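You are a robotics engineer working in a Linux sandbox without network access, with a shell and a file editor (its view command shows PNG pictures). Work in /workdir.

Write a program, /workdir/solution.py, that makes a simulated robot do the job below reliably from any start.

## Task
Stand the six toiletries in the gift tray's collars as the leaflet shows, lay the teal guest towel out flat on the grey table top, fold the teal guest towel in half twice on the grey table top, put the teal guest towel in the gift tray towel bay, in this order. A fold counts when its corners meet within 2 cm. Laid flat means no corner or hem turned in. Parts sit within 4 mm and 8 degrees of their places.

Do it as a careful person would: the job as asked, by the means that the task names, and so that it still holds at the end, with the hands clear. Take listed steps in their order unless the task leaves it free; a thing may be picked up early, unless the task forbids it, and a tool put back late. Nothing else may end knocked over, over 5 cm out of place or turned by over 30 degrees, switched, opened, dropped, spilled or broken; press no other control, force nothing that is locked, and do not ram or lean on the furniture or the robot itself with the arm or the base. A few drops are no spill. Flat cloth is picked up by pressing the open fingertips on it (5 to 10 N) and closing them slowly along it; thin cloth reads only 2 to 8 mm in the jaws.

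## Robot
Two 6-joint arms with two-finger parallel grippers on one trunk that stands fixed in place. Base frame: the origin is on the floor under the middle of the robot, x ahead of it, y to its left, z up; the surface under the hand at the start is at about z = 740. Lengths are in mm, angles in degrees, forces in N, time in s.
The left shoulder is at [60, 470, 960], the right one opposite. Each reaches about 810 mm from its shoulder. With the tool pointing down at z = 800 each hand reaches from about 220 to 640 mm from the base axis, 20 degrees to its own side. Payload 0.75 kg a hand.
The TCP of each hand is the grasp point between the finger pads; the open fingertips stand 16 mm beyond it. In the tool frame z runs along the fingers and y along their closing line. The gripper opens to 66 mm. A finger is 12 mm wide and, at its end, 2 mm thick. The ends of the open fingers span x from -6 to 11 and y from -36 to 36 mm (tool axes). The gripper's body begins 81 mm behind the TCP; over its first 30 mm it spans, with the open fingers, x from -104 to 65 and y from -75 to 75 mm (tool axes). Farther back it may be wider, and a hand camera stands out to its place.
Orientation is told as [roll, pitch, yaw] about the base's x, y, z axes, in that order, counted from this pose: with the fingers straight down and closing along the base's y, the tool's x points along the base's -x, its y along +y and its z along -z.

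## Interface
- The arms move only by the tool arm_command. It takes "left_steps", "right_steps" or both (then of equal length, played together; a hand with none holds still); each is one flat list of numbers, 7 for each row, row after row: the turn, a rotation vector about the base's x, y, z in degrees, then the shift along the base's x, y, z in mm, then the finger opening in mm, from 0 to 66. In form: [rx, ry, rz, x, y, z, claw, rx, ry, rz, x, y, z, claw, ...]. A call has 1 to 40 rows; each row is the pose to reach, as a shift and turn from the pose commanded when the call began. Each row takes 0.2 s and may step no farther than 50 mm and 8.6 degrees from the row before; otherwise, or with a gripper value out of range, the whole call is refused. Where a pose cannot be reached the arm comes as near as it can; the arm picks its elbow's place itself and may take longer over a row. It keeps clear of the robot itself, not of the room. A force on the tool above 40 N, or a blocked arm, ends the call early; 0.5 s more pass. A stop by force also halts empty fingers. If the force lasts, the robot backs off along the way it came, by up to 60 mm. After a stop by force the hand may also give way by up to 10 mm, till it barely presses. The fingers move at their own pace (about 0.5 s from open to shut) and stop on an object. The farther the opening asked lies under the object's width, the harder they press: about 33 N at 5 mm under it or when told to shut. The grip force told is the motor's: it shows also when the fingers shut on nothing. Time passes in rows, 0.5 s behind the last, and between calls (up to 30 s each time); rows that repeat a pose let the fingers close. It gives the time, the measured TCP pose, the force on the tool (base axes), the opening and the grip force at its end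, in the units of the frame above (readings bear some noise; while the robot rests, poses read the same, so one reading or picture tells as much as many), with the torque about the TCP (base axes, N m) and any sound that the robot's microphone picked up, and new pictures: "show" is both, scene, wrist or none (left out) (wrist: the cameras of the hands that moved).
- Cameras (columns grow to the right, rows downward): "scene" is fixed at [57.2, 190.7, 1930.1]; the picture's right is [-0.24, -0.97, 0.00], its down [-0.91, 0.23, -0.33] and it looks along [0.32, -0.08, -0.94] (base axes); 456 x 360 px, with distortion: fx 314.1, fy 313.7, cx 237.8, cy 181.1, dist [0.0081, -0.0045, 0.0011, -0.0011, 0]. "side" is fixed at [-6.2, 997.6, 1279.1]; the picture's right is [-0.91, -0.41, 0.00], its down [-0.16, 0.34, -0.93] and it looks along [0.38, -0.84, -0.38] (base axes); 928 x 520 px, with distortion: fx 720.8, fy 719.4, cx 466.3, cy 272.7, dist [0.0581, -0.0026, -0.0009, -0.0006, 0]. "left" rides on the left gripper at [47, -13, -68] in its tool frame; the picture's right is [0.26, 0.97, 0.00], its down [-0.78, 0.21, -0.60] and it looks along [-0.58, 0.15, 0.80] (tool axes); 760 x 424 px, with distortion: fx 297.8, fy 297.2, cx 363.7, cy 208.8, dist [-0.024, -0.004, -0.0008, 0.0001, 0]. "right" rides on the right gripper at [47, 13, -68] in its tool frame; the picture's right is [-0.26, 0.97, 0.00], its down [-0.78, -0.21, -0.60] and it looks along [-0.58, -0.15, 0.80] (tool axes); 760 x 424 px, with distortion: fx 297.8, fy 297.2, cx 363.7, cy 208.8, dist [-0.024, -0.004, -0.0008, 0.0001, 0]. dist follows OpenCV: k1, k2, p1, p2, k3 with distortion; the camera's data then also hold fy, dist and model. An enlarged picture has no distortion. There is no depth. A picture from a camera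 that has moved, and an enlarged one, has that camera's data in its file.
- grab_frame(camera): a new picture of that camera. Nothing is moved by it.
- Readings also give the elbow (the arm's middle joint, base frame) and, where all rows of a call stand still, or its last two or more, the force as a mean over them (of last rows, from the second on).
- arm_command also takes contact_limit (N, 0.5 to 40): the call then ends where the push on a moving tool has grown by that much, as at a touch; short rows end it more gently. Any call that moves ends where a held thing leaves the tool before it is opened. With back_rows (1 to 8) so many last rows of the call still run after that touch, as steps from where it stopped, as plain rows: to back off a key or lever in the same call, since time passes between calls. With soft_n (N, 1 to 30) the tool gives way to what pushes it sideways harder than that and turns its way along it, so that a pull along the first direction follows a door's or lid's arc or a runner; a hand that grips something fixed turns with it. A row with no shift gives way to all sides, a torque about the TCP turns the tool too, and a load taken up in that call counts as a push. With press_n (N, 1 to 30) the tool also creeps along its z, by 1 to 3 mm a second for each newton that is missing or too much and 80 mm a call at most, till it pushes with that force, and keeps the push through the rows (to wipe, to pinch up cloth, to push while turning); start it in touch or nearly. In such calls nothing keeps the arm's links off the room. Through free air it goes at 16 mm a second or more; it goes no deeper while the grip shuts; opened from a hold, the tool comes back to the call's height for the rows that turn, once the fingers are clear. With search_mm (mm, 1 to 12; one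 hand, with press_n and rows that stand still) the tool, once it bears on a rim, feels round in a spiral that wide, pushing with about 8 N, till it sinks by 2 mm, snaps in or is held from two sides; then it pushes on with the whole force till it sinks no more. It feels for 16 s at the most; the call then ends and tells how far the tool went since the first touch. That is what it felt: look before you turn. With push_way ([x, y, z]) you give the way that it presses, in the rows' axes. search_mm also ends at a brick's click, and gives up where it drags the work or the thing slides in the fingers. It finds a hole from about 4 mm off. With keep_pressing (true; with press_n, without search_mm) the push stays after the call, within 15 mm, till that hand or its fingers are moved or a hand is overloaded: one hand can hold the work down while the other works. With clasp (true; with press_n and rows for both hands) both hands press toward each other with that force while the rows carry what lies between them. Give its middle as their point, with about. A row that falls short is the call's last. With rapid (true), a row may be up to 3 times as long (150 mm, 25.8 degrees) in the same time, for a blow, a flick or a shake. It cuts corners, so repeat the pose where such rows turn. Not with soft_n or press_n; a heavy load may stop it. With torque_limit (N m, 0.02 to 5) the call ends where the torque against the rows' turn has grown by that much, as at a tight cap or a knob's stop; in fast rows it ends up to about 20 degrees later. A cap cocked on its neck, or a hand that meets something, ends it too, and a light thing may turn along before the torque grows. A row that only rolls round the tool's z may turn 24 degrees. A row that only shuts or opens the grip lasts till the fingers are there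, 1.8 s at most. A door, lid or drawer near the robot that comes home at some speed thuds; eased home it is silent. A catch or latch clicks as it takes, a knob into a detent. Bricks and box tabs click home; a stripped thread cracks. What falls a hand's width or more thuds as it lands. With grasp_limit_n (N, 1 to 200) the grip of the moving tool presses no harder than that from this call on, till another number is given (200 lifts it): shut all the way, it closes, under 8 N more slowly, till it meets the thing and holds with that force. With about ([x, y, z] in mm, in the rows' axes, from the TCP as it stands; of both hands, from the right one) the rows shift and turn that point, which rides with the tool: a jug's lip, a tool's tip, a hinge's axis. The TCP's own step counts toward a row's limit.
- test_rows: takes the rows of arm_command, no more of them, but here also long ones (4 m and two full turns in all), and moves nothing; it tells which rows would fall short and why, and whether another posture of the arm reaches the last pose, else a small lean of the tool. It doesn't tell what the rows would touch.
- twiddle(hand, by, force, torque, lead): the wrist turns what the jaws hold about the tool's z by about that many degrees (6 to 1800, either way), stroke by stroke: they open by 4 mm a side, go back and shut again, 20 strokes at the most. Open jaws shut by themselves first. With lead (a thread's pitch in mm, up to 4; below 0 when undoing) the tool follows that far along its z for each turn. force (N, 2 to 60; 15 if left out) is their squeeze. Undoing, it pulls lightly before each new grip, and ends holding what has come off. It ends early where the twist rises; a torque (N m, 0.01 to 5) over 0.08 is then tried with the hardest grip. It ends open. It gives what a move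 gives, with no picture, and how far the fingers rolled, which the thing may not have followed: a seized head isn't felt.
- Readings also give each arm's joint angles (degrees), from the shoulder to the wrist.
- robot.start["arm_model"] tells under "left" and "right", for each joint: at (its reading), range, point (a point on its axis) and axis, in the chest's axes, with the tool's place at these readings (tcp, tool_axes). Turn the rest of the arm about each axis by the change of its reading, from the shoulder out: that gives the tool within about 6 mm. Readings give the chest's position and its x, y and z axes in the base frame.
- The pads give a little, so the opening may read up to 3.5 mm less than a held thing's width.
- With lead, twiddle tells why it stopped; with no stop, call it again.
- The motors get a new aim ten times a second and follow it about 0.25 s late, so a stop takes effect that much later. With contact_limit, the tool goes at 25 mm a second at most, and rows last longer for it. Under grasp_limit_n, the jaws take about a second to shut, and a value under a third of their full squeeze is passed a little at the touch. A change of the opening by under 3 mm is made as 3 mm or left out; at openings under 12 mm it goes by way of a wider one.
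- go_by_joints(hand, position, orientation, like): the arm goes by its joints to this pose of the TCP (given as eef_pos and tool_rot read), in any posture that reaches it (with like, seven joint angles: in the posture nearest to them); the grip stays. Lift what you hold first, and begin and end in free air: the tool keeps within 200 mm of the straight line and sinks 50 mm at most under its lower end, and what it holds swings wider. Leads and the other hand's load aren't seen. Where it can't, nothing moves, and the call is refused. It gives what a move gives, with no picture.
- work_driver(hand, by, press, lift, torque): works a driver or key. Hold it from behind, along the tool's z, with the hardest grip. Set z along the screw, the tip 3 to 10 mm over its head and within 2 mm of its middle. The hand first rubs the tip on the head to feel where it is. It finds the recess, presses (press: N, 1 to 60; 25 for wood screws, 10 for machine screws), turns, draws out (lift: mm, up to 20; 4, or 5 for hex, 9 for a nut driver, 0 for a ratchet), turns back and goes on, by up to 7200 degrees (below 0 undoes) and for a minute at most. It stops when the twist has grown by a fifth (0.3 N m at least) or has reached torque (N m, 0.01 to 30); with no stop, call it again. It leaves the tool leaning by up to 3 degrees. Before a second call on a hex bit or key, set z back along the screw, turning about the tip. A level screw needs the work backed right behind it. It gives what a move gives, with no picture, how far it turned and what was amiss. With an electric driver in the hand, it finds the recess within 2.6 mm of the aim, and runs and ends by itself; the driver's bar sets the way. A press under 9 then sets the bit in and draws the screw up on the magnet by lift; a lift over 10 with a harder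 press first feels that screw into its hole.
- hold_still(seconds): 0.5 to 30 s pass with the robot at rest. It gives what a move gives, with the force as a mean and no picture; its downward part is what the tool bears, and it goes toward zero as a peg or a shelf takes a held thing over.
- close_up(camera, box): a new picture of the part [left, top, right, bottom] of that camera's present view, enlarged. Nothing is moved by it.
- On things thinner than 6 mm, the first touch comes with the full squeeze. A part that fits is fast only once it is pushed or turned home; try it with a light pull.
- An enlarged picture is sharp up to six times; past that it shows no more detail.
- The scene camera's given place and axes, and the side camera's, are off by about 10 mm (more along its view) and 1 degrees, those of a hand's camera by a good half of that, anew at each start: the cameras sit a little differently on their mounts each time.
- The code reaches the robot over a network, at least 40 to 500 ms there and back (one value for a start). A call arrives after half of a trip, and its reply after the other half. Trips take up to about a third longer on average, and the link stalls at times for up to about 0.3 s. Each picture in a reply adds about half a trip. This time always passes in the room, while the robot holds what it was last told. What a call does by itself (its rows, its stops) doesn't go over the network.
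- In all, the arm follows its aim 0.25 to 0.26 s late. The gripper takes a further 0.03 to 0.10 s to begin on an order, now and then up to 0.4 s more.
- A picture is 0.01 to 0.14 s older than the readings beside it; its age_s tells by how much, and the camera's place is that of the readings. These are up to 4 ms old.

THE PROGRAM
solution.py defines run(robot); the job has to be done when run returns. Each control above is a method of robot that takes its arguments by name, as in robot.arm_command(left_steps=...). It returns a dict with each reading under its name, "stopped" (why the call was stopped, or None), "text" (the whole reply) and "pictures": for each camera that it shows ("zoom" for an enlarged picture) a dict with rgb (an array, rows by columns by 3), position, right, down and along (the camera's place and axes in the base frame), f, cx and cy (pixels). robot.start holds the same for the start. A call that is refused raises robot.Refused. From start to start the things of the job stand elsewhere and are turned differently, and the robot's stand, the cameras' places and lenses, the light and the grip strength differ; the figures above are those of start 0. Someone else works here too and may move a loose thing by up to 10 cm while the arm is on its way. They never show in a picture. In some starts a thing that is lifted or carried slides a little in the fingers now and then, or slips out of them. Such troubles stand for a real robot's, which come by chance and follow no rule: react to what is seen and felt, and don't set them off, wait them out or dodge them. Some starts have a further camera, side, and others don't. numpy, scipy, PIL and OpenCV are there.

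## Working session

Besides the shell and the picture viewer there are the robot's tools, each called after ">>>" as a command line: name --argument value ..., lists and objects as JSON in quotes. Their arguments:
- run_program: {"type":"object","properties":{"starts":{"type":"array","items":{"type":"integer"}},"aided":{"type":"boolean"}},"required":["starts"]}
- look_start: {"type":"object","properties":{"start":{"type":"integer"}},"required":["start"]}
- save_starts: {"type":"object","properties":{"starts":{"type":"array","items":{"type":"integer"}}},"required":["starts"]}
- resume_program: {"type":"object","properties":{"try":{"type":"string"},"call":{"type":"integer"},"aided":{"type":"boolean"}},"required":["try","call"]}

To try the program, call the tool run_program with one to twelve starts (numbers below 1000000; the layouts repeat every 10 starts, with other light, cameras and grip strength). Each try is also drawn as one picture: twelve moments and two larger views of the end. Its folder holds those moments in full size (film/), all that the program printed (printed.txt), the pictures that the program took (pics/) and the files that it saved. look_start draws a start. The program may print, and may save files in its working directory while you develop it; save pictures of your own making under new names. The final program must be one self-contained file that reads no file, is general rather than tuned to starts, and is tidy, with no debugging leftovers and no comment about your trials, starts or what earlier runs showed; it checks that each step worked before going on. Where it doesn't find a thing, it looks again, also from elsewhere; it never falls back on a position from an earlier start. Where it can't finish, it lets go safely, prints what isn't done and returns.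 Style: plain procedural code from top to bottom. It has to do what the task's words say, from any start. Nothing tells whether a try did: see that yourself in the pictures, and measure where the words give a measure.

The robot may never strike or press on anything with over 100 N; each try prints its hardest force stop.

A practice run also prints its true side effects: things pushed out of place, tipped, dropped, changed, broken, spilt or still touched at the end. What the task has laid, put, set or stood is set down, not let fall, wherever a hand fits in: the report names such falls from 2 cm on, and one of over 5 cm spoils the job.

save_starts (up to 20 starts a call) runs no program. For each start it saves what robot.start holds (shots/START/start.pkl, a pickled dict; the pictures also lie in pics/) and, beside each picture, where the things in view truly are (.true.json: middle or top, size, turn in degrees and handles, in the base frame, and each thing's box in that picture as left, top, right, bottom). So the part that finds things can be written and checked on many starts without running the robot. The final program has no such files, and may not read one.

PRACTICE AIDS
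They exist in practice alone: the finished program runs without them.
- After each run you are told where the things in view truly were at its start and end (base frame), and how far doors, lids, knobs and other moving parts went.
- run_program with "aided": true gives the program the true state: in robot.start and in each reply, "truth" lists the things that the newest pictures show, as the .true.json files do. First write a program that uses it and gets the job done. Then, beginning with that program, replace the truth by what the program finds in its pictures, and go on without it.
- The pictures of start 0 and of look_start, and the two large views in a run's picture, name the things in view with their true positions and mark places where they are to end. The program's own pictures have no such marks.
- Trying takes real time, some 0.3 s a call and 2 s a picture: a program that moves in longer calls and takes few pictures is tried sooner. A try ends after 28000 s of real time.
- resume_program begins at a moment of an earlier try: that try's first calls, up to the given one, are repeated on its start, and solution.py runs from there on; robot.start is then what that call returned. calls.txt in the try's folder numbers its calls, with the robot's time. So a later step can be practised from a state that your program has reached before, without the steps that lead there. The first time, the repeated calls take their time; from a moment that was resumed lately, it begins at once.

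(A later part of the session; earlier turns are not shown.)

```bash
cd /workdir && for s in 32 33 34 35 36 37 38 39 14; do echo == $s; grep -E 'VARIANT|RES[0-9a-z]|RESULT (fold|put|lies)|pinch-mid|FOLDED|plan|LATE|END|Error|flatten' runs/073_start$s/log.txt | cut -c1-150; done
```

```text
== 32
VARIANT 2 10.0 0.0 [(150, 90), (20, 90), (-40, 45)]
===== flatten {'least': 0}
RES0 460 1132 1.0 [[225, 270, 743], [229, -87, 746], [516, -81, 746], [519, 273, 743]]
   pinch-mid [('l', array([  2.3, -18.1])), ('r', array([ 5.6, 25.2]))]
   plan [410. 110. 740.] 180.0 [[69, 69, 69, 53, 45], [68, 68, 68, 60, 52]]
RESULT fold_once True 479 1295
FOLDED 1 True [9.1 7.8] 1.05 True
RES1 far-near [4. 1.] [5. 4.] z [743. 744. 756. 749.]
   pinch-mid [('l', array([-61.8,   2.9]))]
   plan [345.3  70.  740. ] -90.0 [[1, 1, 21, 43, 59, 59, 51, 51, 51, 43, 27]]
REShang spread 39.8 ABCD [[1, -18, 62], [-3, -4, 53], [-6, 2, 53], [9, 21, 63]] [412.0, 649.0] [('l', [348.0, 645.0, 952.0], 9.0)]
RESlaid spread 18.6 ABCD [[4, -5, 3], [-4, 5, 10], [-8, 6, 16], [8, -5, 20]] [410.0, 232.0] [('l', [348.0, 79.0, 752.0], 8.6)]
RESULT fold_again True 504 1534
FOLDED 2 True [10.  14.2] 1.07 False
RES2 spread 19.2 ABCD [[4, -6, 3], [-4, 4, 9], [-7, 6, 16], [8, -6, 20]] [411.0, 238.0] []
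RESdown spread 19.2 ABCD [[4, -6, 3], [-4, 4, 9], [-7, 6, 16], [8, -6, 20]] [411.0, 238.0] [('r', [344.0, 75.0, 751.0], 62.7)]
RESrolled spread 18.6 ABCD [[4, -5, 3], [-4, 5, 9], [-8, 6, 16], [8, -5, 20]] [410.0, 243.0] [('r', [352.0, 98.0, 751.0], 25.6)]
RESscooped spread 20.5 ABCD [[4, -4, 3], [-4, 6, 10], [-7, 6, 16], [8, -8, 20]] [413.0, 250.0] [('r', [357.0, 111.0, 748.0], 10.2)]
RESy260 spread 20.5 ABCD [[3, -5, 3], [-3, 6, 10], [-7, 7, 16], [7, -8, 20]] [387.0, -7.0] [('r', [322.0, -140.0, 785.0], 9.3)]
RESy120 spread 20.5 ABCD [[3, -5, 3], [-4, 5, 9], [-7, 7, 16], [7, -8, 21]] [399.0, -177.0] [('r', [336.0, -280.0, 834.0], 9.3)]
RESy10 spread 23.3 ABCD [[3, -5, 9], [-3, 6, 16], [-8, 8, 23], [8, -9, 25]] [400.0, -286.0] [('r', [337.0, -384.0, 830.0], 9.3)]
RESlaid spread 23.3 ABCD [[3, -4, 9], [-4, 6, 17], [-8, 8, 23], [8, -9, 26]] [397.0, -332.0] [('r', [337.0, -477.0, 767.0], 9.3)]
RESULT put_in True 534 1697
RESULT lies_in_bay True 537 1703
RES3 spread 23.3 ABCD [[3, -4, 9], [-4, 6, 17], [-8, 8, 23], [8, -9, 25]] [397.0, -332.0] []
END 557 1732
== 33
VARIANT 6 10.0 20.0 [(150, 90), (20, 90), (-40, 45)]
===== flatten {'least': 0}
RES0 387 906 0.99 [[216, 262, 743], [224, -84, 746], [516, -78, 743], [509, 277, 743]]
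   pinch-mid [('l', array([ 14.6, -29.2])), ('r', array([ 5.2, 17.1]))]
   plan [410. 110. 740.] 180.0 [[68, 68, 68, 52, 44], [68, 68, 68, 53, 45]]
RESULT fold_once True 405 1064
FOLDED 1 True [ 6. 13.] 1.03 True
RES1 far-near [-6.  8.] [ 7. 10.] z [743. 743. 748. 748.]
   pinch-mid [('l', array([-52. ,  -5.3]))]
   plan [336.2  70.  740. ] -90.0 [[1, 1, 21, 43, 59, 59, 51, 51, 51, 51, 27]]
REShang spread 31.1 ABCD [[0, -16, 49], [-2, -4, 28], [0, 4, 59], [2, 15, 65]] [390.0, 747.0] [('l', [339.0, 735.0, 947.0], 10.4)]
RESlaid spread 39.2 ABCD [[1, 2, 4], [-6, 20, 5], [-2, -6, 16], [7, -16, 20]] [397.0, 242.0] [('l', [337.0, 78.0, 751.0], 10.3)]
RESULT fold_again True 431 1257
FOLDED 2 True [ 9.8 22.9] 1.12 False
RES2 spread 40.2 ABCD [[1, 2, 4], [-6, 21, 4], [-1, -7, 16], [7, -17, 20]] [397.0, 243.0] []
RESdown spread 40.2 ABCD [[1, 2, 4], [-6, 21, 4], [-1, -7, 16], [7, -17, 20]] [397.0, 243.0] [('r', [349.0, 69.0, 750.0], 62.1)]
RESrolled spread 39.6 ABCD [[0, 2, 4], [-6, 20, 5], [-2, -6, 16], [8, -16, 20]] [396.0, 246.0] [('r', [358.0, 92.0, 750.0], 25.9)]
RESscooped spread 40.3 ABCD [[0, 2, 4], [-8, 21, 4], [-2, -7, 16], [8, -16, 20]] [396.0, 253.0] [('r', [364.0, 103.0, 747.0], 10.1)]
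RESy260 spread 41.5 ABCD [[1, 3, 4], [-5, 22, 4], [-2, -6, 16], [6, -18, 20]] [393.0, 100.0] [('r', [341.0, -46.0, 780.0], 8.8)]
RESy120 spread 39.8 ABCD [[0, 2, 4], [-6, 21, 4], [-2, -6, 16], [6, -17, 20]] [400.0, -70.0] [('r', [350.0, -184.0, 836.0], 8.8)]
RESy10 spread 30.4 ABCD [[2, 6, 10], [-6, 12, 41], [-2, -4, 27], [8, -14, 27]] [398.0, -184.0] [('r', [345.0, -291.0, 834.0], 8.8)]
RESlaid spread 43.4 ABCD [[1, 4, 10], [-5, 22, 12], [-2, -6, 22], [6, -20, 25]] [403.0, -228.0] [('r', [345.0, -381.0, 768.0], 8.8)]
RESULT put_in True 461 1419
RESULT lies_in_bay True 464 1425
RES3 spread 42.4 ABCD [[1, 4, 10], [-5, 22, 12], [-2, -6, 22], [6, -19, 25]] [403.0, -228.0] []
END 484 1452
== 34
VARIANT 5 20.0 20.0 [(0, 52), (-50, 36)]
===== flatten {'least': 0}
RES0 699 2857 1.0 [[212, 292, 743], [194, -66, 743], [487, -81, 743], [506, 272, 746]]
   pinch-mid [('l', array([  0.7, -26.1])), ('r', array([15.5, 14.2]))]
   plan [365.  35. 740.] 0.0 [[68, 68, 68, 44, 36], [67, 67, 67, 59, 51]]
RESULT fold_once True 719 2964
FOLDED 1 True [-3.  12.5] 0.96 True
RES1 far-near [-5. -8.] [ 6. -7.] z [751. 748. 743. 743.]
   pinch-mid [('l', array([69.9, -8.4]))]
   plan [312.2  90.  740. ] -90.0 [[1, 1, 21, 43, 59, 59, 51, 51, 51, 43, 35]]
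REShang spread 43.3 ABCD [[5, -16, 61], [11, -15, 40], [-2, 11, 46], [-13, 21, 65]] [231.0, 645.0] [('l', [313.0, 638.0, 947.0], 7.9)]
RESlaid spread 38.3 ABCD [[6, -7, 3], [12, 12, 3], [-1, 8, 7], [-17, -13, 14]] [231.0, 256.0] [('l', [312.0, 98.0, 754.0], 8.1)]
RESULT fold_again True 744 3131
FOLDED 2 True [ 7.2 19. ] 1.01 True
RES2 spread 38.4 ABCD [[6, -7, 3], [13, 12, 3], [-1, 8, 7], [-17, -12, 14]] [231.0, 259.0] []
RESdown spread 38.4 ABCD [[6, -7, 3], [13, 12, 3], [-1, 8, 7], [-17, -12, 14]] [231.0, 259.0] [('r', [308.0, 93.0, 749.0], 62.5)]
RESrolled spread 38.3 ABCD [[6, -6, 3], [12, 12, 3], [-2, 8, 7], [-17, -14, 14]] [232.0, 258.0] [('r', [312.0, 114.0, 749.0], 24.3)]
RESscooped spread 43.1 ABCD [[6, -5, 3], [12, 13, 3], [-1, 10, 7], [-18, -18, 14]] [233.0, 268.0] [('r', [314.0, 127.0, 749.0], 8.2)]
RESy260 spread 50.6 ABCD [[7, -3, 3], [13, 16, 4], [-1, 12, 8], [-18, -24, 12]] [226.0, 0.0] [('r', [301.0, -141.0, 783.0], 7.9)]
RESy120 spread 50.2 ABCD [[7, -4, 3], [12, 16, 3], [-1, 12, 8], [-17, -24, 12]] [241.0, -140.0] [('r', [316.0, -274.0, 799.0], 7.9)]
RESy10 spread 44.6 ABCD [[8, 2, 20], [12, 10, 17], [0, 10, 29], [-18, -22, 48]] [246.0, -248.0] [('r', [314.0, -385.0, 792.0], 7.9)]
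RESlaid spread 46.0 ABCD [[8, -1, 9], [10, 14, 13], [-2, 11, 17], [-16, -24, 34]] [246.0, -329.0] [('r', [311.0, -479.0, 768.0], 7.8)]
RESULT put_in True 774 3280
RESULT lies_in_bay True 777 3285
RES3 spread 45.8 ABCD [[8, -2, 9], [11, 14, 13], [-2, 12, 17], [-16, -24, 34]] [245.0, -328.0] []
END 797 3312
== 35
VARIANT 9 20.0 10.0 [(0, 52), (-50, 36)]
===== flatten {'least': 0}
RES0 429 1113 1.0 [[203, 270, 743], [209, -86, 747], [495, -83, 746], [498, 271, 743]]
   pinch-mid [('l', array([  2.1, -20.1])), ('r', array([ 3. , 28.4]))]
   plan [350.  65. 740.] 0.0 [[67, 67, 67, 43, 35], [67, 67, 67, 51, 43]]
RESULT fold_once True 447 1230
FOLDED 1 True [ 8.2 14.5] 1.02 True
RES1 far-near [-3.  8.] [-12.   7.] z [749. 753. 743. 743.]
   pinch-mid [('l', array([54.7,  5.6]))]
   plan [313.4  90.  740. ] -90.0 [[1, 1, 21, 43, 59, 59, 51, 51, 51, 51, 35]]
REShang spread 41.1 ABCD [[-7, -20, 66], [-1, -2, 54], [-3, 6, 56], [11, 16, 65]] [233.0, 742.0] [('l', [313.0, 743.0, 943.0], 9.3)]
RESlaid spread 16.3 ABCD [[-4, -6, 3], [-4, 4, 14], [2, 8, 16], [8, -7, 23]] [232.0, 241.0] [('l', [314.0, 97.0, 755.0], 8.1)]
RESULT fold_again True 473 1423
FOLDED 2 True [ 9.4 19.4] 1.08 True
RES2 spread 16.2 ABCD [[-4, -6, 3], [-4, 4, 14], [2, 9, 16], [8, -6, 23]] [232.0, 241.0] []
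RESdown spread 16.2 ABCD [[-4, -6, 3], [-4, 4, 14], [2, 9, 16], [8, -6, 23]] [232.0, 241.0] [('r', [321.0, 90.0, 751.0], 62.1)]
RESrolled spread 16.2 ABCD [[-5, -6, 3], [-5, 4, 14], [1, 8, 16], [8, -6, 23]] [233.0, 236.0] [('r', [329.0, 110.0, 751.0], 24.1)]
RESscooped spread 17.0 ABCD [[-4, -6, 3], [-4, 4, 14], [0, 9, 16], [8, -6, 23]] [230.0, 239.0] [('r', [328.0, 124.0, 750.0], 9.0)]
RESy260 spread 16.5 ABCD [[-6, -5, 3], [-4, 4, 14], [3, 8, 17], [7, -8, 23]] [238.0, 95.0] [('r', [307.0, -41.0, 780.0], 8.4)]
RESy120 spread 17.5 ABCD [[-6, -5, 3], [-3, 5, 14], [3, 9, 17], [7, -8, 23]] [256.0, -43.0] [('r', [322.0, -172.0, 801.0], 8.4)]
RESy10 spread 20.6 ABCD [[-6, 6, 41], [-4, 0, 57], [4, 5, 62], [6, -10, 60]] [254.0, -170.0] [('r', [323.0, -281.0, 796.0], 8.4)]
RESlaid spread 19.1 ABCD [[-6, -1, 9], [-4, 4, 21], [4, 8, 23], [6, -11, 29]] [257.0, -230.0] [('r', [327.0, -376.0, 766.0], 8.4)]
RESULT put_in True 505 1563
RESULT lies_in_bay True 508 1569
RES3 spread 18.1 ABCD [[-6, -1, 9], [-4, 4, 21], [4, 8, 23], [6, -10, 28]] [257.0, -230.0] []
END 528 1596
== 36
VARIANT 4 10.0 20.0 [(0, 52), (-50, 36)]
===== flatten {'least': 0}
RES0 419 1257 1.0 [[271, 289, 743], [274, -66, 747], [566, -66, 746], [567, 291, 743]]
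   pinch-mid [('l', array([  9.7, -22.3])), ('r', array([15.4, 21.3]))]
   plan [410. 110. 740.] 180.0 [[69, 69, 69, 53, 45], [68, 68, 68, 60, 52]]
RESULT fold_once True 438 1408
FOLDED 1 True [ 6.  11.6] 1.01 True
RES1 far-near [ 5. -8.] [-23.  -6.] z [752. 743. 752. 751.]
RESULT fold_again False 446 1427
FOLDED 1 True [ 5.9 11.6] 1.01 True
RES1 far-near [ 5. -8.] [-23.  -6.] z [752. 743. 752. 751.]
   pinch-mid [('l', array([-40.2,   8.7]))]
   plan [413.5  10.  740. ] -90.0 [[1, 1, 21, 43, 59, 59, 51, 51, 51, 27, 1]]
REShang spread 41.0 ABCD [[-13, -20, 45], [6, -8, 43], [-4, 16, 46], [10, 14, 70]] [472.0, 756.0] [('l', [418.0, 741.0, 948.0], 9.6)]
RESlaid spread 42.6 ABCD [[-17, 6, 3], [2, 8, 6], [-2, 6, 24], [16, -20, 16]] [467.0, 176.0] [('l', [418.0, 18.0, 755.0], 9.6)]
RESULT fold_again True 472 1621
FOLDED 2 True [16.  16.5] 1.08 False
RES2 spread 43.4 ABCD [[-17, 6, 3], [2, 8, 6], [-1, 6, 24], [17, -21, 16]] [463.0, 190.0] []
RESULT put_in False 480 1640
FOLDED 2 True [16.7 16.5] 1.08 False
RES2 spread 43.4 ABCD [[-17, 6, 3], [2, 8, 6], [-1, 6, 24], [17, -21, 16]] [463.0, 190.0] []
RESULT put_in False 488 1657
FOLDED 2 True [16.2 17. ] 1.09 False
RES2 spread 43.4 ABCD [[-17, 6, 3], [2, 8, 6], [-1, 6, 24], [17, -21, 16]] [463.0, 190.0] []
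RESULT put_in False 496 1676
===== flatten {'least': 0}
RES0 617 2327 1.0 [[269, 287, 743], [276, -67, 746], [572, -64, 748], [567, 291, 743]]
   pinch-mid [('l', array([  9.4, -21. ])), ('r', array([11.1, 21. ]))]
   plan [410. 110. 740.] 180.0 [[69, 69, 69, 53, 45], [68, 68, 68, 52, 44]]
RESULT fold_once True 636 2452
FOLDED 1 True [4. 9.] 1.01 True
RES1 far-near [6. 2.] [-13.   2.] z [744. 746. 755. 750.]
RESULT fold_again False 644 2471
FOLDED 1 True [4.8 9.6] 1.0 True
RES1 far-near [6. 2.] [-13.   2.] z [744. 746. 755. 750.]
RESULT fold_again False 652 2490
FOLDED 1 True [4. 7.] 1.01 True
RES1 far-near [6. 2.] [-13.   2.] z [744. 746. 755. 750.]
RESULT fold_again False 660 2510
===== flatten {'least': 0}
RES0 972 4066 1.0 [[271, 290, 743], [274, -67, 745], [570, -63, 747], [565, 292, 744]]
   pinch-mid [('l', array([  8.5, -23. ])), ('r', array([15.9, 19.4]))]
   plan [410. 110. 740.] 180.0 [[68, 68, 68, 60, 44], [68, 68, 68, 60, 44]]
RESULT fold_once True 990 4170
FOLDED 1 True [2.9 7.9] 1.0 True
RES1 far-near [ 1. -4.] [-18.  -2.] z [749. 744. 754. 754.]
RESULT fold_again False 998 4186
FOLDED 1 True [2.5 8.9] 1.0 True
RES1 far-near [ 1. -4.] [-18.  -2.] z [749. 744. 754. 754.]
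RESULT fold_again False 1006 4204
FOLDED 1 True [2. 7.] 1.0 True
RES1 far-near [ 1. -4.] [-18.  -2.] z [749. 744. 754. 754.]
RESULT fold_again False 1014 4226
===== flatten {'least': 0}
LATE
END 1019 4234
== 37
VARIANT 3 20.0 0.0 [(150, 90), (20, 90), (-40, 45)]
===== flatten {'least': 0}
RES0 545 1983 1.0 [[228, 274, 743], [230, -82, 744], [516, -86, 746], [526, 269, 743]]
   pinch-mid [('l', array([  2.2, -20.5])), ('r', array([ 2.8, 24.1]))]
   plan [410. 110. 740.] 180.0 [[68, 68, 68, 60, 44], [69, 69, 69, 61, 53]]
RESULT fold_once True 564 2103
FOLDED 1 False [10.2  9.7] 1.04 False
RES1 far-near [1. 3.] [8. 4.] z [743. 743. 753. 748.]
===== flatten {'least': 0}
RES0 668 2651 1.0 [[228, 276, 743], [224, -81, 743], [515, -87, 746], [524, 269, 743]]
   pinch-mid [('l', array([  1. , -19.1])), ('r', array([ 2.4, 26.1]))]
   plan [410. 110. 740.] 180.0 [[69, 69, 69, 53, 45], [68, 68, 68, 60, 52]]
RESULT fold_once True 686 2771
FOLDED 1 True [8.4 9.7] 1.04 True
RES1 far-near [2. 3.] [9. 3.] z [744. 744. 753. 749.]
RESULT fold_again False 692 2783
FOLDED 1 True [8. 9.] 1.04 True
RES1 far-near [2. 3.] [9. 3.] z [744. 744. 753. 749.]
RESULT fold_again False 698 2794
FOLDED 1 True [7.8 9.2] 1.04 True
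RES1 far-near [2. 3.] [9. 3.] z [744. 744. 753. 749.]
RESULT fold_again False 704 2807
===== flatten {'least': 0}
RES0 826 3408 1.0 [[225, 273, 743], [226, -83, 743], [516, -86, 748], [522, 270, 743]]
   pinch-mid [('l', array([  0.9, -17.7])), ('r', array([ 1.5, 22.3]))]
   plan [410. 110. 740.] 180.0 [[68, 68, 68, 60, 44], [68, 68, 68, 60, 52]]
RESULT fold_once True 845 3513
FOLDED 1 True [9.2 9.4] 1.05 True
RES1 far-near [0. 3.] [5. 3.] z [743. 744. 755. 749.]
RESULT fold_again False 853 3527
FOLDED 1 True [9.3 7.7] 1.05 True
RES1 far-near [0. 3.] [5. 3.] z [743. 744. 755. 749.]
RESULT fold_again False 861 3542
FOLDED 1 True [9.3 9. ] 1.04 True
RES1 far-near [0. 3.] [5. 3.] z [743. 744. 755. 749.]
RESULT fold_again False 869 3556
===== flatten {'least': 0}
RES0 968 3929 0.99 [[240, 284, 748], [218, -60, 743], [511, -85, 752], [531, 266, 751]]
   pinch-mid [('l', array([  9.9, -20.1])), ('r', array([ 9.8, 24.5]))]
   plan [410. 110. 740.] 180.0 [[68, 68, 68, 52, 44], [69, 69, 69, 61, 53]]
RESULT fold_once True 987 4020
FOLDED 1 True [5.8 9.3] 1.03 True
RES1 far-near [-18.  -7.] [-12.  -3.] z [743. 743. 757. 757.]
RESULT fold_again False 995 4037
FOLDED 1 True [5.8 8.9] 1.03 True
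RES1 far-near [-18.  -7.] [-12.  -3.] z [743. 743. 757. 757.]
RESULT fold_again False 1003 4056
FOLDED 1 True [ 5.7 10.4] 1.03 True
RES1 far-near [-18.  -7.] [-12.  -3.] z [743. 743. 757. 757.]
RESULT fold_again False 1011 4074
===== flatten {'least': 0}
LATE
END 1091 4565
== 38
VARIANT 7 20.0 20.0 [(150, 90), (20, 90), (-40, 45)]
===== flatten {'least': 0}
RES0 353 969 1.0 [[212, 266, 743], [219, -80, 743], [510, -78, 743], [509, 281, 743]]
   pinch-mid [('l', array([  9.9, -24.4])), ('r', array([ 6.2, 16.1]))]
   plan [410. 110. 740.] 180.0 [[68, 68, 68, 52, 44], [68, 68, 68, 52, 44]]
RESULT fold_once True 371 1117
FOLDED 1 False [ 1.4 13.5] 0.99 False
RES1 far-near [-12.  10.] [ 3. 10.] z [743. 743. 749. 747.]
===== flatten {'least': 0}
RES0 782 3712 0.98 [[217, 264, 743], [203, -77, 748], [491, -89, 758], [514, 265, 743]]
   pinch-mid [('l', array([  5.2, -19.9])), ('r', array([19.2, 22.1]))]
   plan [410. 110. 740.] 180.0 [[69, 69, 69, 53, 45], [68, 68, 68, 60, 52]]
RESULT fold_once True 800 3791
FOLDED 1 True [0.1 8.3] 0.99 True
RES1 far-near [-4.  1.] [-17.   3.] z [744. 743. 766. 749.]
END 808 3806
== 39
VARIANT 8 10.0 10.0 [(0, 52), (-50, 36)]
===== flatten {'least': 0}
RES0 409 1286 1.0 [[220, 276, 743], [221, -80, 743], [511, -83, 744], [516, 272, 743]]
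   pinch-mid [('l', array([  5.5, -20.2])), ('r', array([ 6.6, 22.2]))]
   plan [410. 110. 740.] 180.0 [[69, 69, 69, 61, 53], [68, 68, 68, 60, 52]]
RESULT fold_once True 427 1461
FOLDED 1 True [7.  6.4] 1.04 True
RES1 far-near [ 6. -1.] [8. 3.] z [743. 744. 750. 748.]
   pinch-mid [('l', array([-59.1,   3.2]))]
   plan [387.  50. 740.] -90.0 [[1, 1, 21, 43, 59, 59, 51, 51, 35, 27, 13]]
REShang spread 36.4 ABCD [[-9, -14, 45], [-4, -10, 27], [1, 8, 55], [13, 15, 67]] [442.0, 590.0] [('l', [386.0, 588.0, 949.0], 7.5)]
RESlaid spread 40.0 ABCD [[-4, 4, 3], [-9, 18, 4], [2, -7, 15], [12, -16, 20]] [447.0, 220.0] [('l', [395.0, 60.0, 757.0], 7.0)]
RESULT fold_again True 452 1670
FOLDED 2 True [15.3 21.1] 1.11 False
RES2 spread 39.4 ABCD [[-4, 4, 3], [-8, 18, 4], [2, -8, 15], [12, -16, 20]] [446.0, 236.0] []
RESdown spread 39.4 ABCD [[-4, 4, 3], [-8, 18, 4], [2, -8, 15], [12, -16, 20]] [446.0, 236.0] [('r', [398.0, 68.0, 753.0], 62.5)]
RESrolled spread 40.0 ABCD [[-5, 4, 3], [-9, 18, 4], [2, -8, 15], [12, -16, 20]] [446.0, 236.0] [('r', [406.0, 82.0, 751.0], 24.2)]
RESscooped spread 40.2 ABCD [[-5, 4, 3], [-10, 18, 4], [2, -7, 15], [13, -15, 20]] [442.0, 247.0] [('r', [414.0, 99.0, 755.0], 8.5)]
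RESy260 spread 41.1 ABCD [[-4, 5, 3], [-8, 20, 4], [2, -7, 15], [10, -17, 19]] [428.0, -52.0] [('r', [380.0, -194.0, 782.0], 8.2)]
RESy120 spread 41.1 ABCD [[-4, 5, 3], [-8, 19, 4], [2, -7, 15], [10, -18, 19]] [438.0, -188.0] [('r', [388.0, -324.0, 797.0], 8.2)]
RESy10 spread 40.9 ABCD [[-1, 8, 26], [-7, 20, 26], [0, -10, 52], [8, -18, 54]] [442.0, -306.0] [('r', [387.0, -432.0, 794.0], 8.2)]
RESlaid spread 39.4 ABCD [[-2, 5, 9], [-8, 19, 11], [0, -8, 21], [8, -17, 26]] [442.0, -382.0] [('r', [386.0, -531.0, 768.0], 8.2)]
RESULT put_in True 484 1827
RESULT lies_in_bay True 487 1832
RES3 spread 38.5 ABCD [[-2, 5, 9], [-8, 19, 11], [0, -8, 21], [8, -16, 26]] [442.0, -382.0] []
END 507 1860
== 14
VARIANT 10 10.0 10.0 [(150, 90), (20, 90), (-40, 45)]
===== flatten {'least': 0}
RES0 711 3233 0.99 [[199, 281, 743], [196, -76, 743], [487, -79, 744], [493, 275, 743]]
   pinch-mid [('l', array([  5.6, -22.6])), ('r', array([ 9.1, 22.3]))]
   plan [365.  50. 740.] 0.0 [[68, 68, 68, 52, 44], [68, 68, 68, 60, 52]]
RESULT fold_once True 729 3351
FOLDED 1 True [-0.6  8.1] 0.98 True
RES1 far-near [4. 4.] [-3.  1.] z [747. 749. 743. 743.]
   pinch-mid [('l', array([73.4, -1.1]))]
   plan [320.5  90.  740. ] -90.0 [[1, 1, 21, 43, 59, 59, 51, 51, 51, 43, 35]]
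REShang spread 26.7 ABCD [[-5, -16, 69], [1, -1, 60], [2, 7, 58], [1, 10, 69]] [235.0, 645.0] [('l', [323.0, 635.0, 946.0], 8.4)]
RESlaid spread 11.4 ABCD [[-1, -6, 3], [1, 5, 9], [2, 5, 15], [-1, -3, 19]] [231.0, 244.0] [('l', [320.0, 99.0, 754.0], 8.0)]
RESULT fold_again True 754 3508
FOLDED 2 True [-0.9 11. ] 0.99 True
RES2 spread 11.4 ABCD [[-2, -6, 3], [1, 5, 9], [1, 5, 15], [-1, -3, 19]] [232.0, 249.0] []
RESdown spread 11.4 ABCD [[-2, -6, 3], [1, 5, 9], [1, 5, 15], [-1, -3, 19]] [232.0, 249.0] [('r', [320.0, 91.0, 751.0], 62.0)]
RESrolled spread 10.4 ABCD [[-2, -5, 3], [1, 5, 9], [1, 5, 15], [-1, -5, 19]] [232.0, 246.0] [('r', [327.0, 111.0, 750.0], 24.0)]
RESscooped spread 12.0 ABCD [[-2, -4, 3], [1, 6, 9], [1, 6, 16], [1, -6, 19]] [233.0, 252.0] [('r', [328.0, 125.0, 751.0], 8.4)]
RESy260 spread 16.1 ABCD [[-3, -4, 3], [1, 6, 9], [2, 6, 15], [0, -10, 20]] [238.0, -6.0] [('r', [310.0, -142.0, 787.0], 8.2)]
RESy120 spread 15.1 ABCD [[-2, -4, 3], [1, 6, 9], [2, 6, 16], [0, -9, 20]] [255.0, -179.0] [('r', [323.0, -286.0, 835.0], 8.2)]
RESy10 spread 13.6 ABCD [[-4, -1, 10], [1, 4, 22], [3, 5, 32], [-1, -8, 28]] [256.0, -283.0] [('r', [319.0, -390.0, 831.0], 8.2)]
RESlaid spread 17.1 ABCD [[-4, -2, 9], [0, 6, 15], [2, 6, 22], [0, -10, 26]] [254.0, -334.0] [('r', [321.0, -481.0, 767.0], 8.2)]
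RESULT put_in True 784 3626
RESULT lies_in_bay True 787 3631
RES3 spread 17.0 ABCD [[-3, -2, 9], [1, 5, 15], [2, 7, 22], [1, -10, 26]] [254.0, -334.0] []
END 807 3651
```

```bash
cd /workdir && cat src/g_items.py
```

```text
# ---------------------------------------------------------------- handling the toiletries

FEELERS = np.array([[0, 0, 0], [-1.8, 0, 0], [1.8, 0, 0], [0, 1.5, 0], [0, -1.5, 0], [0, 0, 0], [-3.4, 0, 0],
                    [3.4, 0, 0], [-1.8, 1.3, 0], [1.8, -1.3, 0], [-1.8, -1.3, 0], [1.8, 1.3, 0]])  # aims after a miss


def span(name, pose, axes):
    """The item's width between the fingers of a hand with these axes."""
    return float(np.ptp(item_points(name) @ pose[1].T @ axes[:, 1]))


def gape(name, pose, axes):
    return min(66.0, span(name, pose, axes) + 26)


def hover(name, pose, hand_at):
    """The pose from which the hand comes down on the item, and sees it."""
    point, axes = hand_at
    clear = max(placed(pose, item_points(name))[:, 2].max() + 20, TABLE + 85)
    return point - unit(axes[:, 2] - Z) * (clear - point[2]) / -unit(axes[:, 2] - Z)[2] + 12 * axes[:, 0], axes


def reach_cost(hand, name, pose, hand_at, points):
    """How awkward it is for the open hand to be on the item like this; None if it cannot be."""
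    spare = min(slack(hand, hand_at), slack(hand, hover(name, pose, hand_at)))
    if spare < 3 or min(trunk_gap(hand, hand_at), trunk_gap(hand, hover(name, pose, hand_at))) < -10:
        return None
    boxes = hand_boxes(None, gape(name, pose, hand_at[1]))
    room = min(clearance(here, boxes, points) for here in (hand_at, hover(name, pose, hand_at)))
    if room < 3 or clearance(hand_at, [(boxes[0][0], PALM)], S["heap"]) < 3:
        return None
    failures = sum(length(step_between(hand_at, other)) < 25 for other in S["failed poses"])
    return (abs(read_joints(hand, hand_at)[5]) / 60 + max(0, 25 - room) / 5 + max(0, 15 - spare) / 6 + 6 * failures
            + max(0, 15 - clearance(hand_at, boxes, S["heap"])) / 5 + max(0, 15 - trunk_gap(hand, hand_at)) / 8)


def by_towel(name, pose):
    return (np.linalg.norm((S["heap"] - pose[0])[:, :2], axis=1) < ITEMS[name]["size"][0] / 2 + 30).any()


def grasps(hand, name, pose):
    """The poses in which the hand can take the item, as (cost, pose), the best first."""
    item, options = ITEMS[name], []
    if abs(pose[1][2, 2]) > 0.9:
        yaws = [(yaw, 0) for yaw in range(0, 360, 15)]
        if name == "soap":
            yaws = [(bearing(pose[1][:, 0]) + yaw, 7 * bool(yaw % 180)) for yaw in range(0, 360, 90)]
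        height = min(item["size"][2] - 12, 55) if by_towel(name, pose) else item["grip"]
        pad = middle_of(name, pose) + Z * (height + 6 - item["size"][2] / 2)
        tilts = ((20, 0), (8, 1), (32, 1.5)) if pose[1][2, 2] > 0 else ((45, 0), (30, 2))
        options = [(pad, attitude(yaw, tilt), cost + more) for yaw, more in yaws for tilt, cost in tilts]
    else:
        pad, head = placed(pose, Z * max(0.62 * item["size"][2], 33)), bearing(pose[1][:, 2])
        pad[2] = max(pad[2], placed(pose, item_points(name))[:, 2].min() + 12)
        options = [(pad, attitude(head + about, tilt), cost) for about, tilt, cost in
                   ((180, 45, 0), (0, -35, 0), (0, -25, 3), (180, 20, 12), (180, 0, 12), (0, 0, 12), (0, 20, 12))]
    found, points = [], obstacles(name, heap=False)
    for pad, axes, extra in options:
        hand_at = pad + 6 * axes[:, 2], axes
        cost = reach_cost(hand, name, pose, hand_at, points)
        if cost is not None:
            found.append((cost + extra, hand_at))
    return sorted(found, key=lambda entry: entry[0])


def around(name, pose, margin):
    half = np.array(ITEMS[name]["size"]) / 2 + margin
    return placed(pose, block((-half[0], half[0]), (-half[1], half[1]), (-margin / 2, 2 * half[2] - margin)))


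def hidden_by_items(view, but):
    """The pixels that items nearer to the camera than the one named may hide."""
    mask, eye = np.zeros(view["size"][::-1], bool), view["pose"][0]
    for name, pose in S["item"].items():
        in_front = but is None or length(pose[0] - eye) < length(S["item"][but][0] - eye)
        if name != but and in_front and ((around(name, pose, 0) - eye) @ view["pose"][1][:, 2]).max() > 30:
            mask |= grown(hull_mask(view, placed(pose, item_points(name))), 2 * scale_at(view, pose[0]))
    return mask


def examine(hand, name):
    """Look closely at the item where it is thought to be, or else around; tells whether it was made out."""
    known = S["item"][name]
    view = look(hand, around(name, known, 22))
    pose, share = fit_item(view, name, known, 8, [0.5, 0.5, 10, 8, 8, 2] if standing(known) else [3, 3, 10, 8, 8, 4],
                           hidden_by_items(view, name))
    if share < 0.55:
        view = look(hand)
        for lift in (0, 18, 36):
            if share < 0.55:
                fits = [recognise(view, name, place + lift * Z, pixels) for place, pixels in glimpses(view, name)[:2]]
                pose, share = max(fits + [(pose, share)], key=lambda fit: fit[1] - 0.003 * abs(fit[0][0][2] - TABLE))
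    if share > 0.25:
        S["item"][name] = band_down(view, pose) if name == "soap" else pose
    return share > 0.45


def feel_grip(hand, view):
    """Measure in the view how the held item now sits in the fingers; tells whether it was made out."""
    (name, grip), (face, hand_in_view) = S["held"][hand], S["face"]
    here = chain(view["pose"], hand_in_view)
    pose, match = track_face(view, name, chain(here, grip), face, here)
    if match > 0.35:
        S["held"][hand] = name, chain(inverse(here), pose)
        S["item"][name] = pose
    return match > 0.35


def still_holding(hand):
    """Whether the item is still between the fingers; if not, it is noted as lost."""
    name, grip = S["held"][hand]
    S["item"][name] = chain(hand_pose(hand), grip)
    if abs(opening(hand) + 1.5 - span(name, grip, np.eye(3))) < 6:
        return True
    del S["held"][hand]
    del S["item"][name]
    set_claws({hand: 66})
    return False


def upright(pose):
    return pose[0], turn(Z * bearing(pose[1][:, 0]))


def squared(name, grip):
    """The item's pose in the hand once the pads have squared and centred it."""
    up = unit(grip[1][:, 2] * [1, 0, 1])
    broadside = name == "soap" and abs(grip[1][1, 0]) > 0.7
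    return (middle_of(name, grip) * [1, 0, 1] - up * ITEMS[name]["size"][2] / 2,
            np.c_[np.cross(Y, up), Y, up] @ turn(Z * 90 * broadside))


def approach(hand, name):
    """Hover over the item until it is where it was thought to be; gives the pose to take it in, or None."""
    for _ in range(4):
        options = grasps(hand, name, S["item"][name])
        if not options:
            return None
        aimed_at, goal = S["item"][name], options[0][1]
        S["arm"][hand]["claw"] = gape(name, aimed_at, goal[1])
        travel(hand, hover(name, aimed_at, goal), pace=40)
        if length(hand_pose(hand)[0] - hover(name, aimed_at, goal)[0]) > 20:
            S["failed poses"].append(goal)
        seen = examine(hand, name)
        change = step_between(aimed_at, S["item"][name])
        like = [option for _, option in grasps(hand, name, S["item"][name])
                if length(turn_of(option[1] @ goal[1].T)) < 16]
        if seen and like and length(change[3:]) < 12 and length(change[:2]) < 10:
            return min(like, key=lambda option: length(turn_of(option[1] @ goal[1].T)))
    S["ruled out"].append((name, middle_of(name, S["item"].pop(name))))
    return None


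def pick(hand, name):
    """Take the item and lift it a little; tells whether the hand has it."""
    goal = approach(hand, name)
    if goal is None:
        return False
    settle({hand: hover(name, S["item"][name], goal)}, within=3)
    stopped = go(hand, goal, pace=14)
    settle({hand: goal}, within=2.5)
    pose, share = fit_item(look(hand, around(name, S["item"][name], 15)), name, S["item"][name], 5, [0.3, 0.3, 5, 4, 4, 1])
    off = (middle_of(name, pose) - middle_of(name, S["item"][name])) @ goal[1]
    if stopped or length(hand_pose(hand)[0] - goal[0]) > 7:
        S["failed poses"].append(goal)
    elif share > 0.35 and abs(off[0]) < 3.5 and abs(off[1]) < 6:
        gaping = S["arm"][hand]["claw"]
        set_claws({hand: 0}, rows=7)
        here = hand_pose(hand)
        grip = squared(name, chain(inverse(here), upright(pose) if standing(pose) else pose))
        with_cloth = opening(hand) > span(name, grip, np.eye(3)) - 0.6
        if not (with_cloth and by_towel(name, pose)):
            view, S["held"][hand] = look(hand), (name, grip)
            S["face"] = face_of(view, name, chain(here, grip)), chain(inverse(view["pose"]), here)
            go(hand, shifted(hand, 35 * Z), pace=18)
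            return still_holding(hand)
        S["failed poses"].append(goal)
        set_claws({hand: gaping}, rows=4)
    go(hand, hover(name, pose, hand_pose(hand)), pace=20)
    return False


def let_go(hand):
    """Open the fingers and draw them off the item."""
    name, grip = S["held"].pop(hand)
    here = hand_pose(hand)
    pose = S["item"][name] = chain(here, grip)
    set_claws({hand: min(66, opening(hand) + 17)}, rows=4)
    go(hand, hover(name, pose, here), pace=20)


def carry(hand, item_goal):
    """Take the held item to the pose; tells whether it is still held."""
    travel(hand, chain(item_goal, inverse(S["held"][hand][1])), pace=30)
    return still_holding(hand)


def free_spots(name, radius):
    """Bare places on the table, those first that both hands reach well and that have room around them."""
    near = S["tray"][0][0] - TRAY_HALF
    spots = block(np.arange(near + 10, near + 330, 15), np.arange(-300, 450, 15), (TABLE,))
    taken = np.r_[obstacles(name), placed(S["tray"], block(*[np.arange(-120, 121, 40)] * 2, (0,)))]
    room = np.array([np.linalg.norm(taken[:, :2] - spot[:2], axis=1).min() for spot in spots])
    reach = np.max([np.linalg.norm((spots - S["arm"][hand]["shoulder"])[:, :2], axis=1) for hand in HANDS], axis=0)
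    merit = np.minimum(room, 70) - 0.6 * np.maximum(reach - 590, 0) - 0.5 * np.maximum(max(near + 40, 290) - spots[:, 0], 0)
    return [spots[i] for i in np.argsort(-merit) if room[i] > radius + 14]


def set_down(hand):
    """Stand the held item on the table, or else lay it there, in such a way that the right hand can take it."""
    name, grip = S["held"][hand]
    points, best = obstacles(name, heap=False), (np.inf, None)
    stands_at = bearing(-grip[1][::-2, 2])
    tilts = [(wrap(stands_at + more), 15 * bool(more)) for more in (0, 90, -90) if abs(wrap(stands_at + more)) < 80]
    for rank, spot in enumerate(free_spots(name, ITEMS[name]["size"][0 if abs(stands_at) < 50 else 2] / 2)[::2]):
        if best[0] < 3 + rank / 3:
            break
        for tilt, extra in tilts:
            onward = None
            for yaw in range(0, 360, 15):
                axes = attitude(yaw, tilt) @ grip[1]
                pose = spot - at(middle_of(name, (0, axes)), (item_points(name) @ axes[2]).min()), axes
                cost = reach_cost(hand, name, pose, chain(pose, inverse(grip)), points)
                if cost is not None and cost + extra + rank / 3 < best[0]:
                    if onward is None or name == "soap" or extra:
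                        onward = min([entry[0] for entry in grasps("right", name, pose)] + [30])
                    best = min(best, (cost + extra + onward + rank / 3, pose), key=lambda entry: entry[0])
    if best[1] is None:
        raise GiveUp("there is no room to set the %s down" % name)
    point, axes = best[1]
    if not carry(hand, (point + 40 * Z, axes)):
        return
    feel_grip(hand, look(hand))
    for height in (30, 21, 13, 5, -2):
        if go(hand, chain((point + height * Z, axes), inverse(S["held"][hand][1])), pace=5) or force(hand)[2] > 9:
            break
    if still_holding(hand):
        let_go(hand)
        S["item"][name] = at(S["item"][name][0], point[2]), axes


def collar_pose(name, height=0.0):
    """The pose of an item that stands in its collar, or that high over it."""
    return chain(S["tray"], (np.array([COLLAR_ROW, COLLARS[S["collar"][name]][0], TRAY_FLOOR + height]), turn(Z * 90)))


def firm(firmness):
    """Whether a fit fixes the tray both along the table's x and along its y."""
    return np.diag(np.linalg.inv(firmness + np.diag([4] * 3 + [0.04] * 3)))[3:5].max() < 0.9


def follow_tray(view, doubt, firmly=False):
    """Take the tray's pose from the view; tells whether it was made out, and if asked, firmly both ways."""
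    hidden = hidden_by_items(view, None) | grown(tint(view["rgb"], TEAL, 2.0) > 0.06, 3)
    best = fit_tray(view, S["tray"], 0, hidden)
    for shift in (0 * Y, 6 * Y, -6 * Y, 14 * Y, -14 * Y):
        if best[1] < 0.88:
            other = fit_tray(view, chain(S["tray"], (shift, np.eye(3))), doubt, hidden)
            best = other if other[1] > best[1] + 0.04 and (firm(other[2]) or not shift.any()) else best
    pose, share, firmness = best
    if share < 0.58 or (firmly and not firm(firmness)):
        return False
    S["tray"] = pose
    S["item"].update({name: collar_pose(name) for name in S["packed"]})
    return True


def regain_tray():
    """Find the tray again from high above."""
    for yaw, aside in ((30, 0), (-20, 110), (70, -110), (10, -110), (50, 110)):
        axes = attitude(yaw, -5)
        travel("right", pose_to_see("right", S["tray"][0] + aside * axes[:, 1], axes, 440), pace=30)
        if "right" in S["held"] and not still_holding("right"):
            return
        view, last = look("right"), S["tray"]
        for guess in (last, search_tray(view) or last):
            S["tray"] = guess[0], turn(Z * wrap(bearing(guess[1][:, 0]) - bearing(last[1][:, 0]), 90)) @ last[1]
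            if follow_tray(view, 30, firmly=True):
                return
        S["tray"] = last
    raise GiveUp("the gift tray is no longer to be seen")


def sight_collar(hand):
    """Hold the item beside its collar and measure the tray; gives the view, or None if the item was lost."""
    name = S["held"][hand][0]
    for _ in range(3):
        for aside, firmly in (((20, -30, 0), True), ((35, -75, 0), True), ((-5, -50, 0), True), ((-45, -60, 20), True),
                              ((-30, 0, 0), False)):
            point, axes = collar_pose(name, 48)
            pose = point + S["tray"][1] @ aside, axes
            if clearance(chain(pose, inverse(S["held"][hand][1])), hand_boxes(hand, opening(hand)), obstacles()) > 3:
                if not carry(hand, pose):
                    return None
                view = look(hand)
                if follow_tray(view, 8, firmly):
                    return view
        regain_tray()
        if hand not in S["held"]:
            return None
    raise GiveUp("the collar of the %s cannot be seen" % name)


def lower_into_collar(hand, aside):
    """Bring the held item straight down into its collar, or back up if it meets the rim; tells whether it is in."""
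    name, grip = S["held"][hand]

    def over_rim(height):
        return chain(chain(collar_pose(name, COLLAR_RIM - TRAY_FLOOR + height), (aside, np.eye(3))), inverse(grip))

    for _ in range(5):
        settle({hand: over_rim(12)}, within=1.2)
        go(hand, over_rim(5), pace=4)
        if length((chain(hand_pose(hand), grip)[0] - chain(over_rim(5), grip)[0])[:2]) < 1.2:
            break
    free = max(force(hand)[2], 2)
    for height, lag, push in ((-5, 4, 3.5), (-11, 4.5, 5), (TRAY_FLOOR - COLLAR_RIM - 1, 7, 40)):
        go(hand, over_rim(height), pace=4)
        if hand_pose(hand)[0][2] - over_rim(height)[0][2] > lag or force(hand)[2] > free + push:
            go(hand, over_rim(20), pace=10)
            return False
    return True


def insert(hand):
    """Stand the held item in its collar, or else back on the table."""
    name, as_picked = S["held"][hand]
    for _ in range(7):
        view = sight_collar(hand)
        if view is None:
            return
        if not feel_grip(hand, view) or length(step_between(as_picked, S["held"][hand][1])[:3]) > 5:
            break
        go(hand, chain(collar_pose(name, 34), inverse(S["held"][hand][1])), pace=12)
        view, tray = look(hand), S["tray"]
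        if not still_holding(hand):
            return
        feel_grip(hand, view)
        if not follow_tray(view, 3) or length(S["tray"][0] - tray[0]) > 5:
            continue
        S["tray"] = nudged(tray, step_between(tray, S["tray"]) / 2)
        home = lower_into_collar(hand, FEELERS[S["misses"].count(name) % len(FEELERS)])
        if not still_holding(hand):
            return
        if home:
            let_go(hand)
            return
        S["misses"].append(name)
    set_down(hand)


def seated(view, name):
    """Whether the view shows the item standing in its collar."""
    place = collar_pose(name)
    collar = placed(place, np.r_[ITEMS[name]["body"] * [1.4, 1.4, 0], ITEMS[name]["body"] * [1.4, 1.4, 0] + 19 * Z])
    hidden = hull_mask(view, collar) | hull_mask(view, placed(S["tray"], block((DIVIDER + 4,), (-140, 140), (0, 31))))
    pose, share = fit_item(view, name, place, 3, [1.5, 1.5, 2, 2, 2, 2], hidden)
    top = Z * ITEMS[name]["size"][2]
    return share > 0.4 and length(placed(pose, top) - placed(place, top)) < 5


def check_collars(names):
    """Look at the row of collars from over the towel bay, and note which of these items stand in theirs."""
    doubtful = list(names)
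    for yaw, distance in ((15, 210), (-15, 240), (35, 190)):
        middle = np.mean([collar_pose(name, 30)[0] for name in doubtful], axis=0)
        axes = attitude(bearing(S["tray"][1][:, 0]) + yaw, 5)
        travel("right", raised(pose_to_see("right", middle, axes, distance), TABLE + 120), pace=30)
        view = look("right")
        if not follow_tray(view, 8):
            regain_tray()
            continue
        doubtful = [name for name in doubtful if not seated(look("right", around(name, collar_pose(name), 15)), name)]
        if not doubtful:
            break
    for name in names:
        if name in S["packed"]:
            S["packed"].remove(name)
        if name not in doubtful:
            S["packed"].append(name)
            S["item"][name] = collar_pose(name)


def search_item(name):
    """Look for a lost item from ever new standpoints."""
    first = 2 * len(S["ruled out"])
    for number in range(first, first + 10):
        park(HANDS[1 - number % 2])
        note_items([overview(HANDS[number % 2], number // 2)], [name])
        if name in S["item"]:
            return
    raise GiveUp("the %s is nowhere to be seen" % name)


def pack(name):
    """Bring one toiletry into its collar, by way of the table's middle if the right hand cannot reach it."""
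    for _ in range(12):
        if name not in S["item"]:
            search_item(name)
        pose = S["item"][name]
        costs = {hand: min([entry[0] for entry in grasps(hand, name, pose)] + [np.inf]) for hand in HANDS}
        hand = "right" if costs["right"] < min(costs["left"] + 5, np.inf) else "left"
        if costs[hand] == np.inf:
            S["ruled out"].append((name, middle_of(name, S["item"].pop(name))))
            continue
        if hand == "left":
            park("right")
        else:
            view = overview("left")
            note_items([view], [other for other in ITEMS if other not in S["packed"] and other != name])
        if not pick(hand, name):
            continue
        if hand == "left" or not standing(S["item"][name]) or opening(hand) > 46:
            set_down(hand)
            continue
        insert(hand)
        if name in S["item"] and length(S["item"][name][0] - collar_pose(name)[0]) < 15:
            check_collars([name])
            if name in S["packed"]:
                return
    raise GiveUp("the %s could not be stood in its collar" % name)
```

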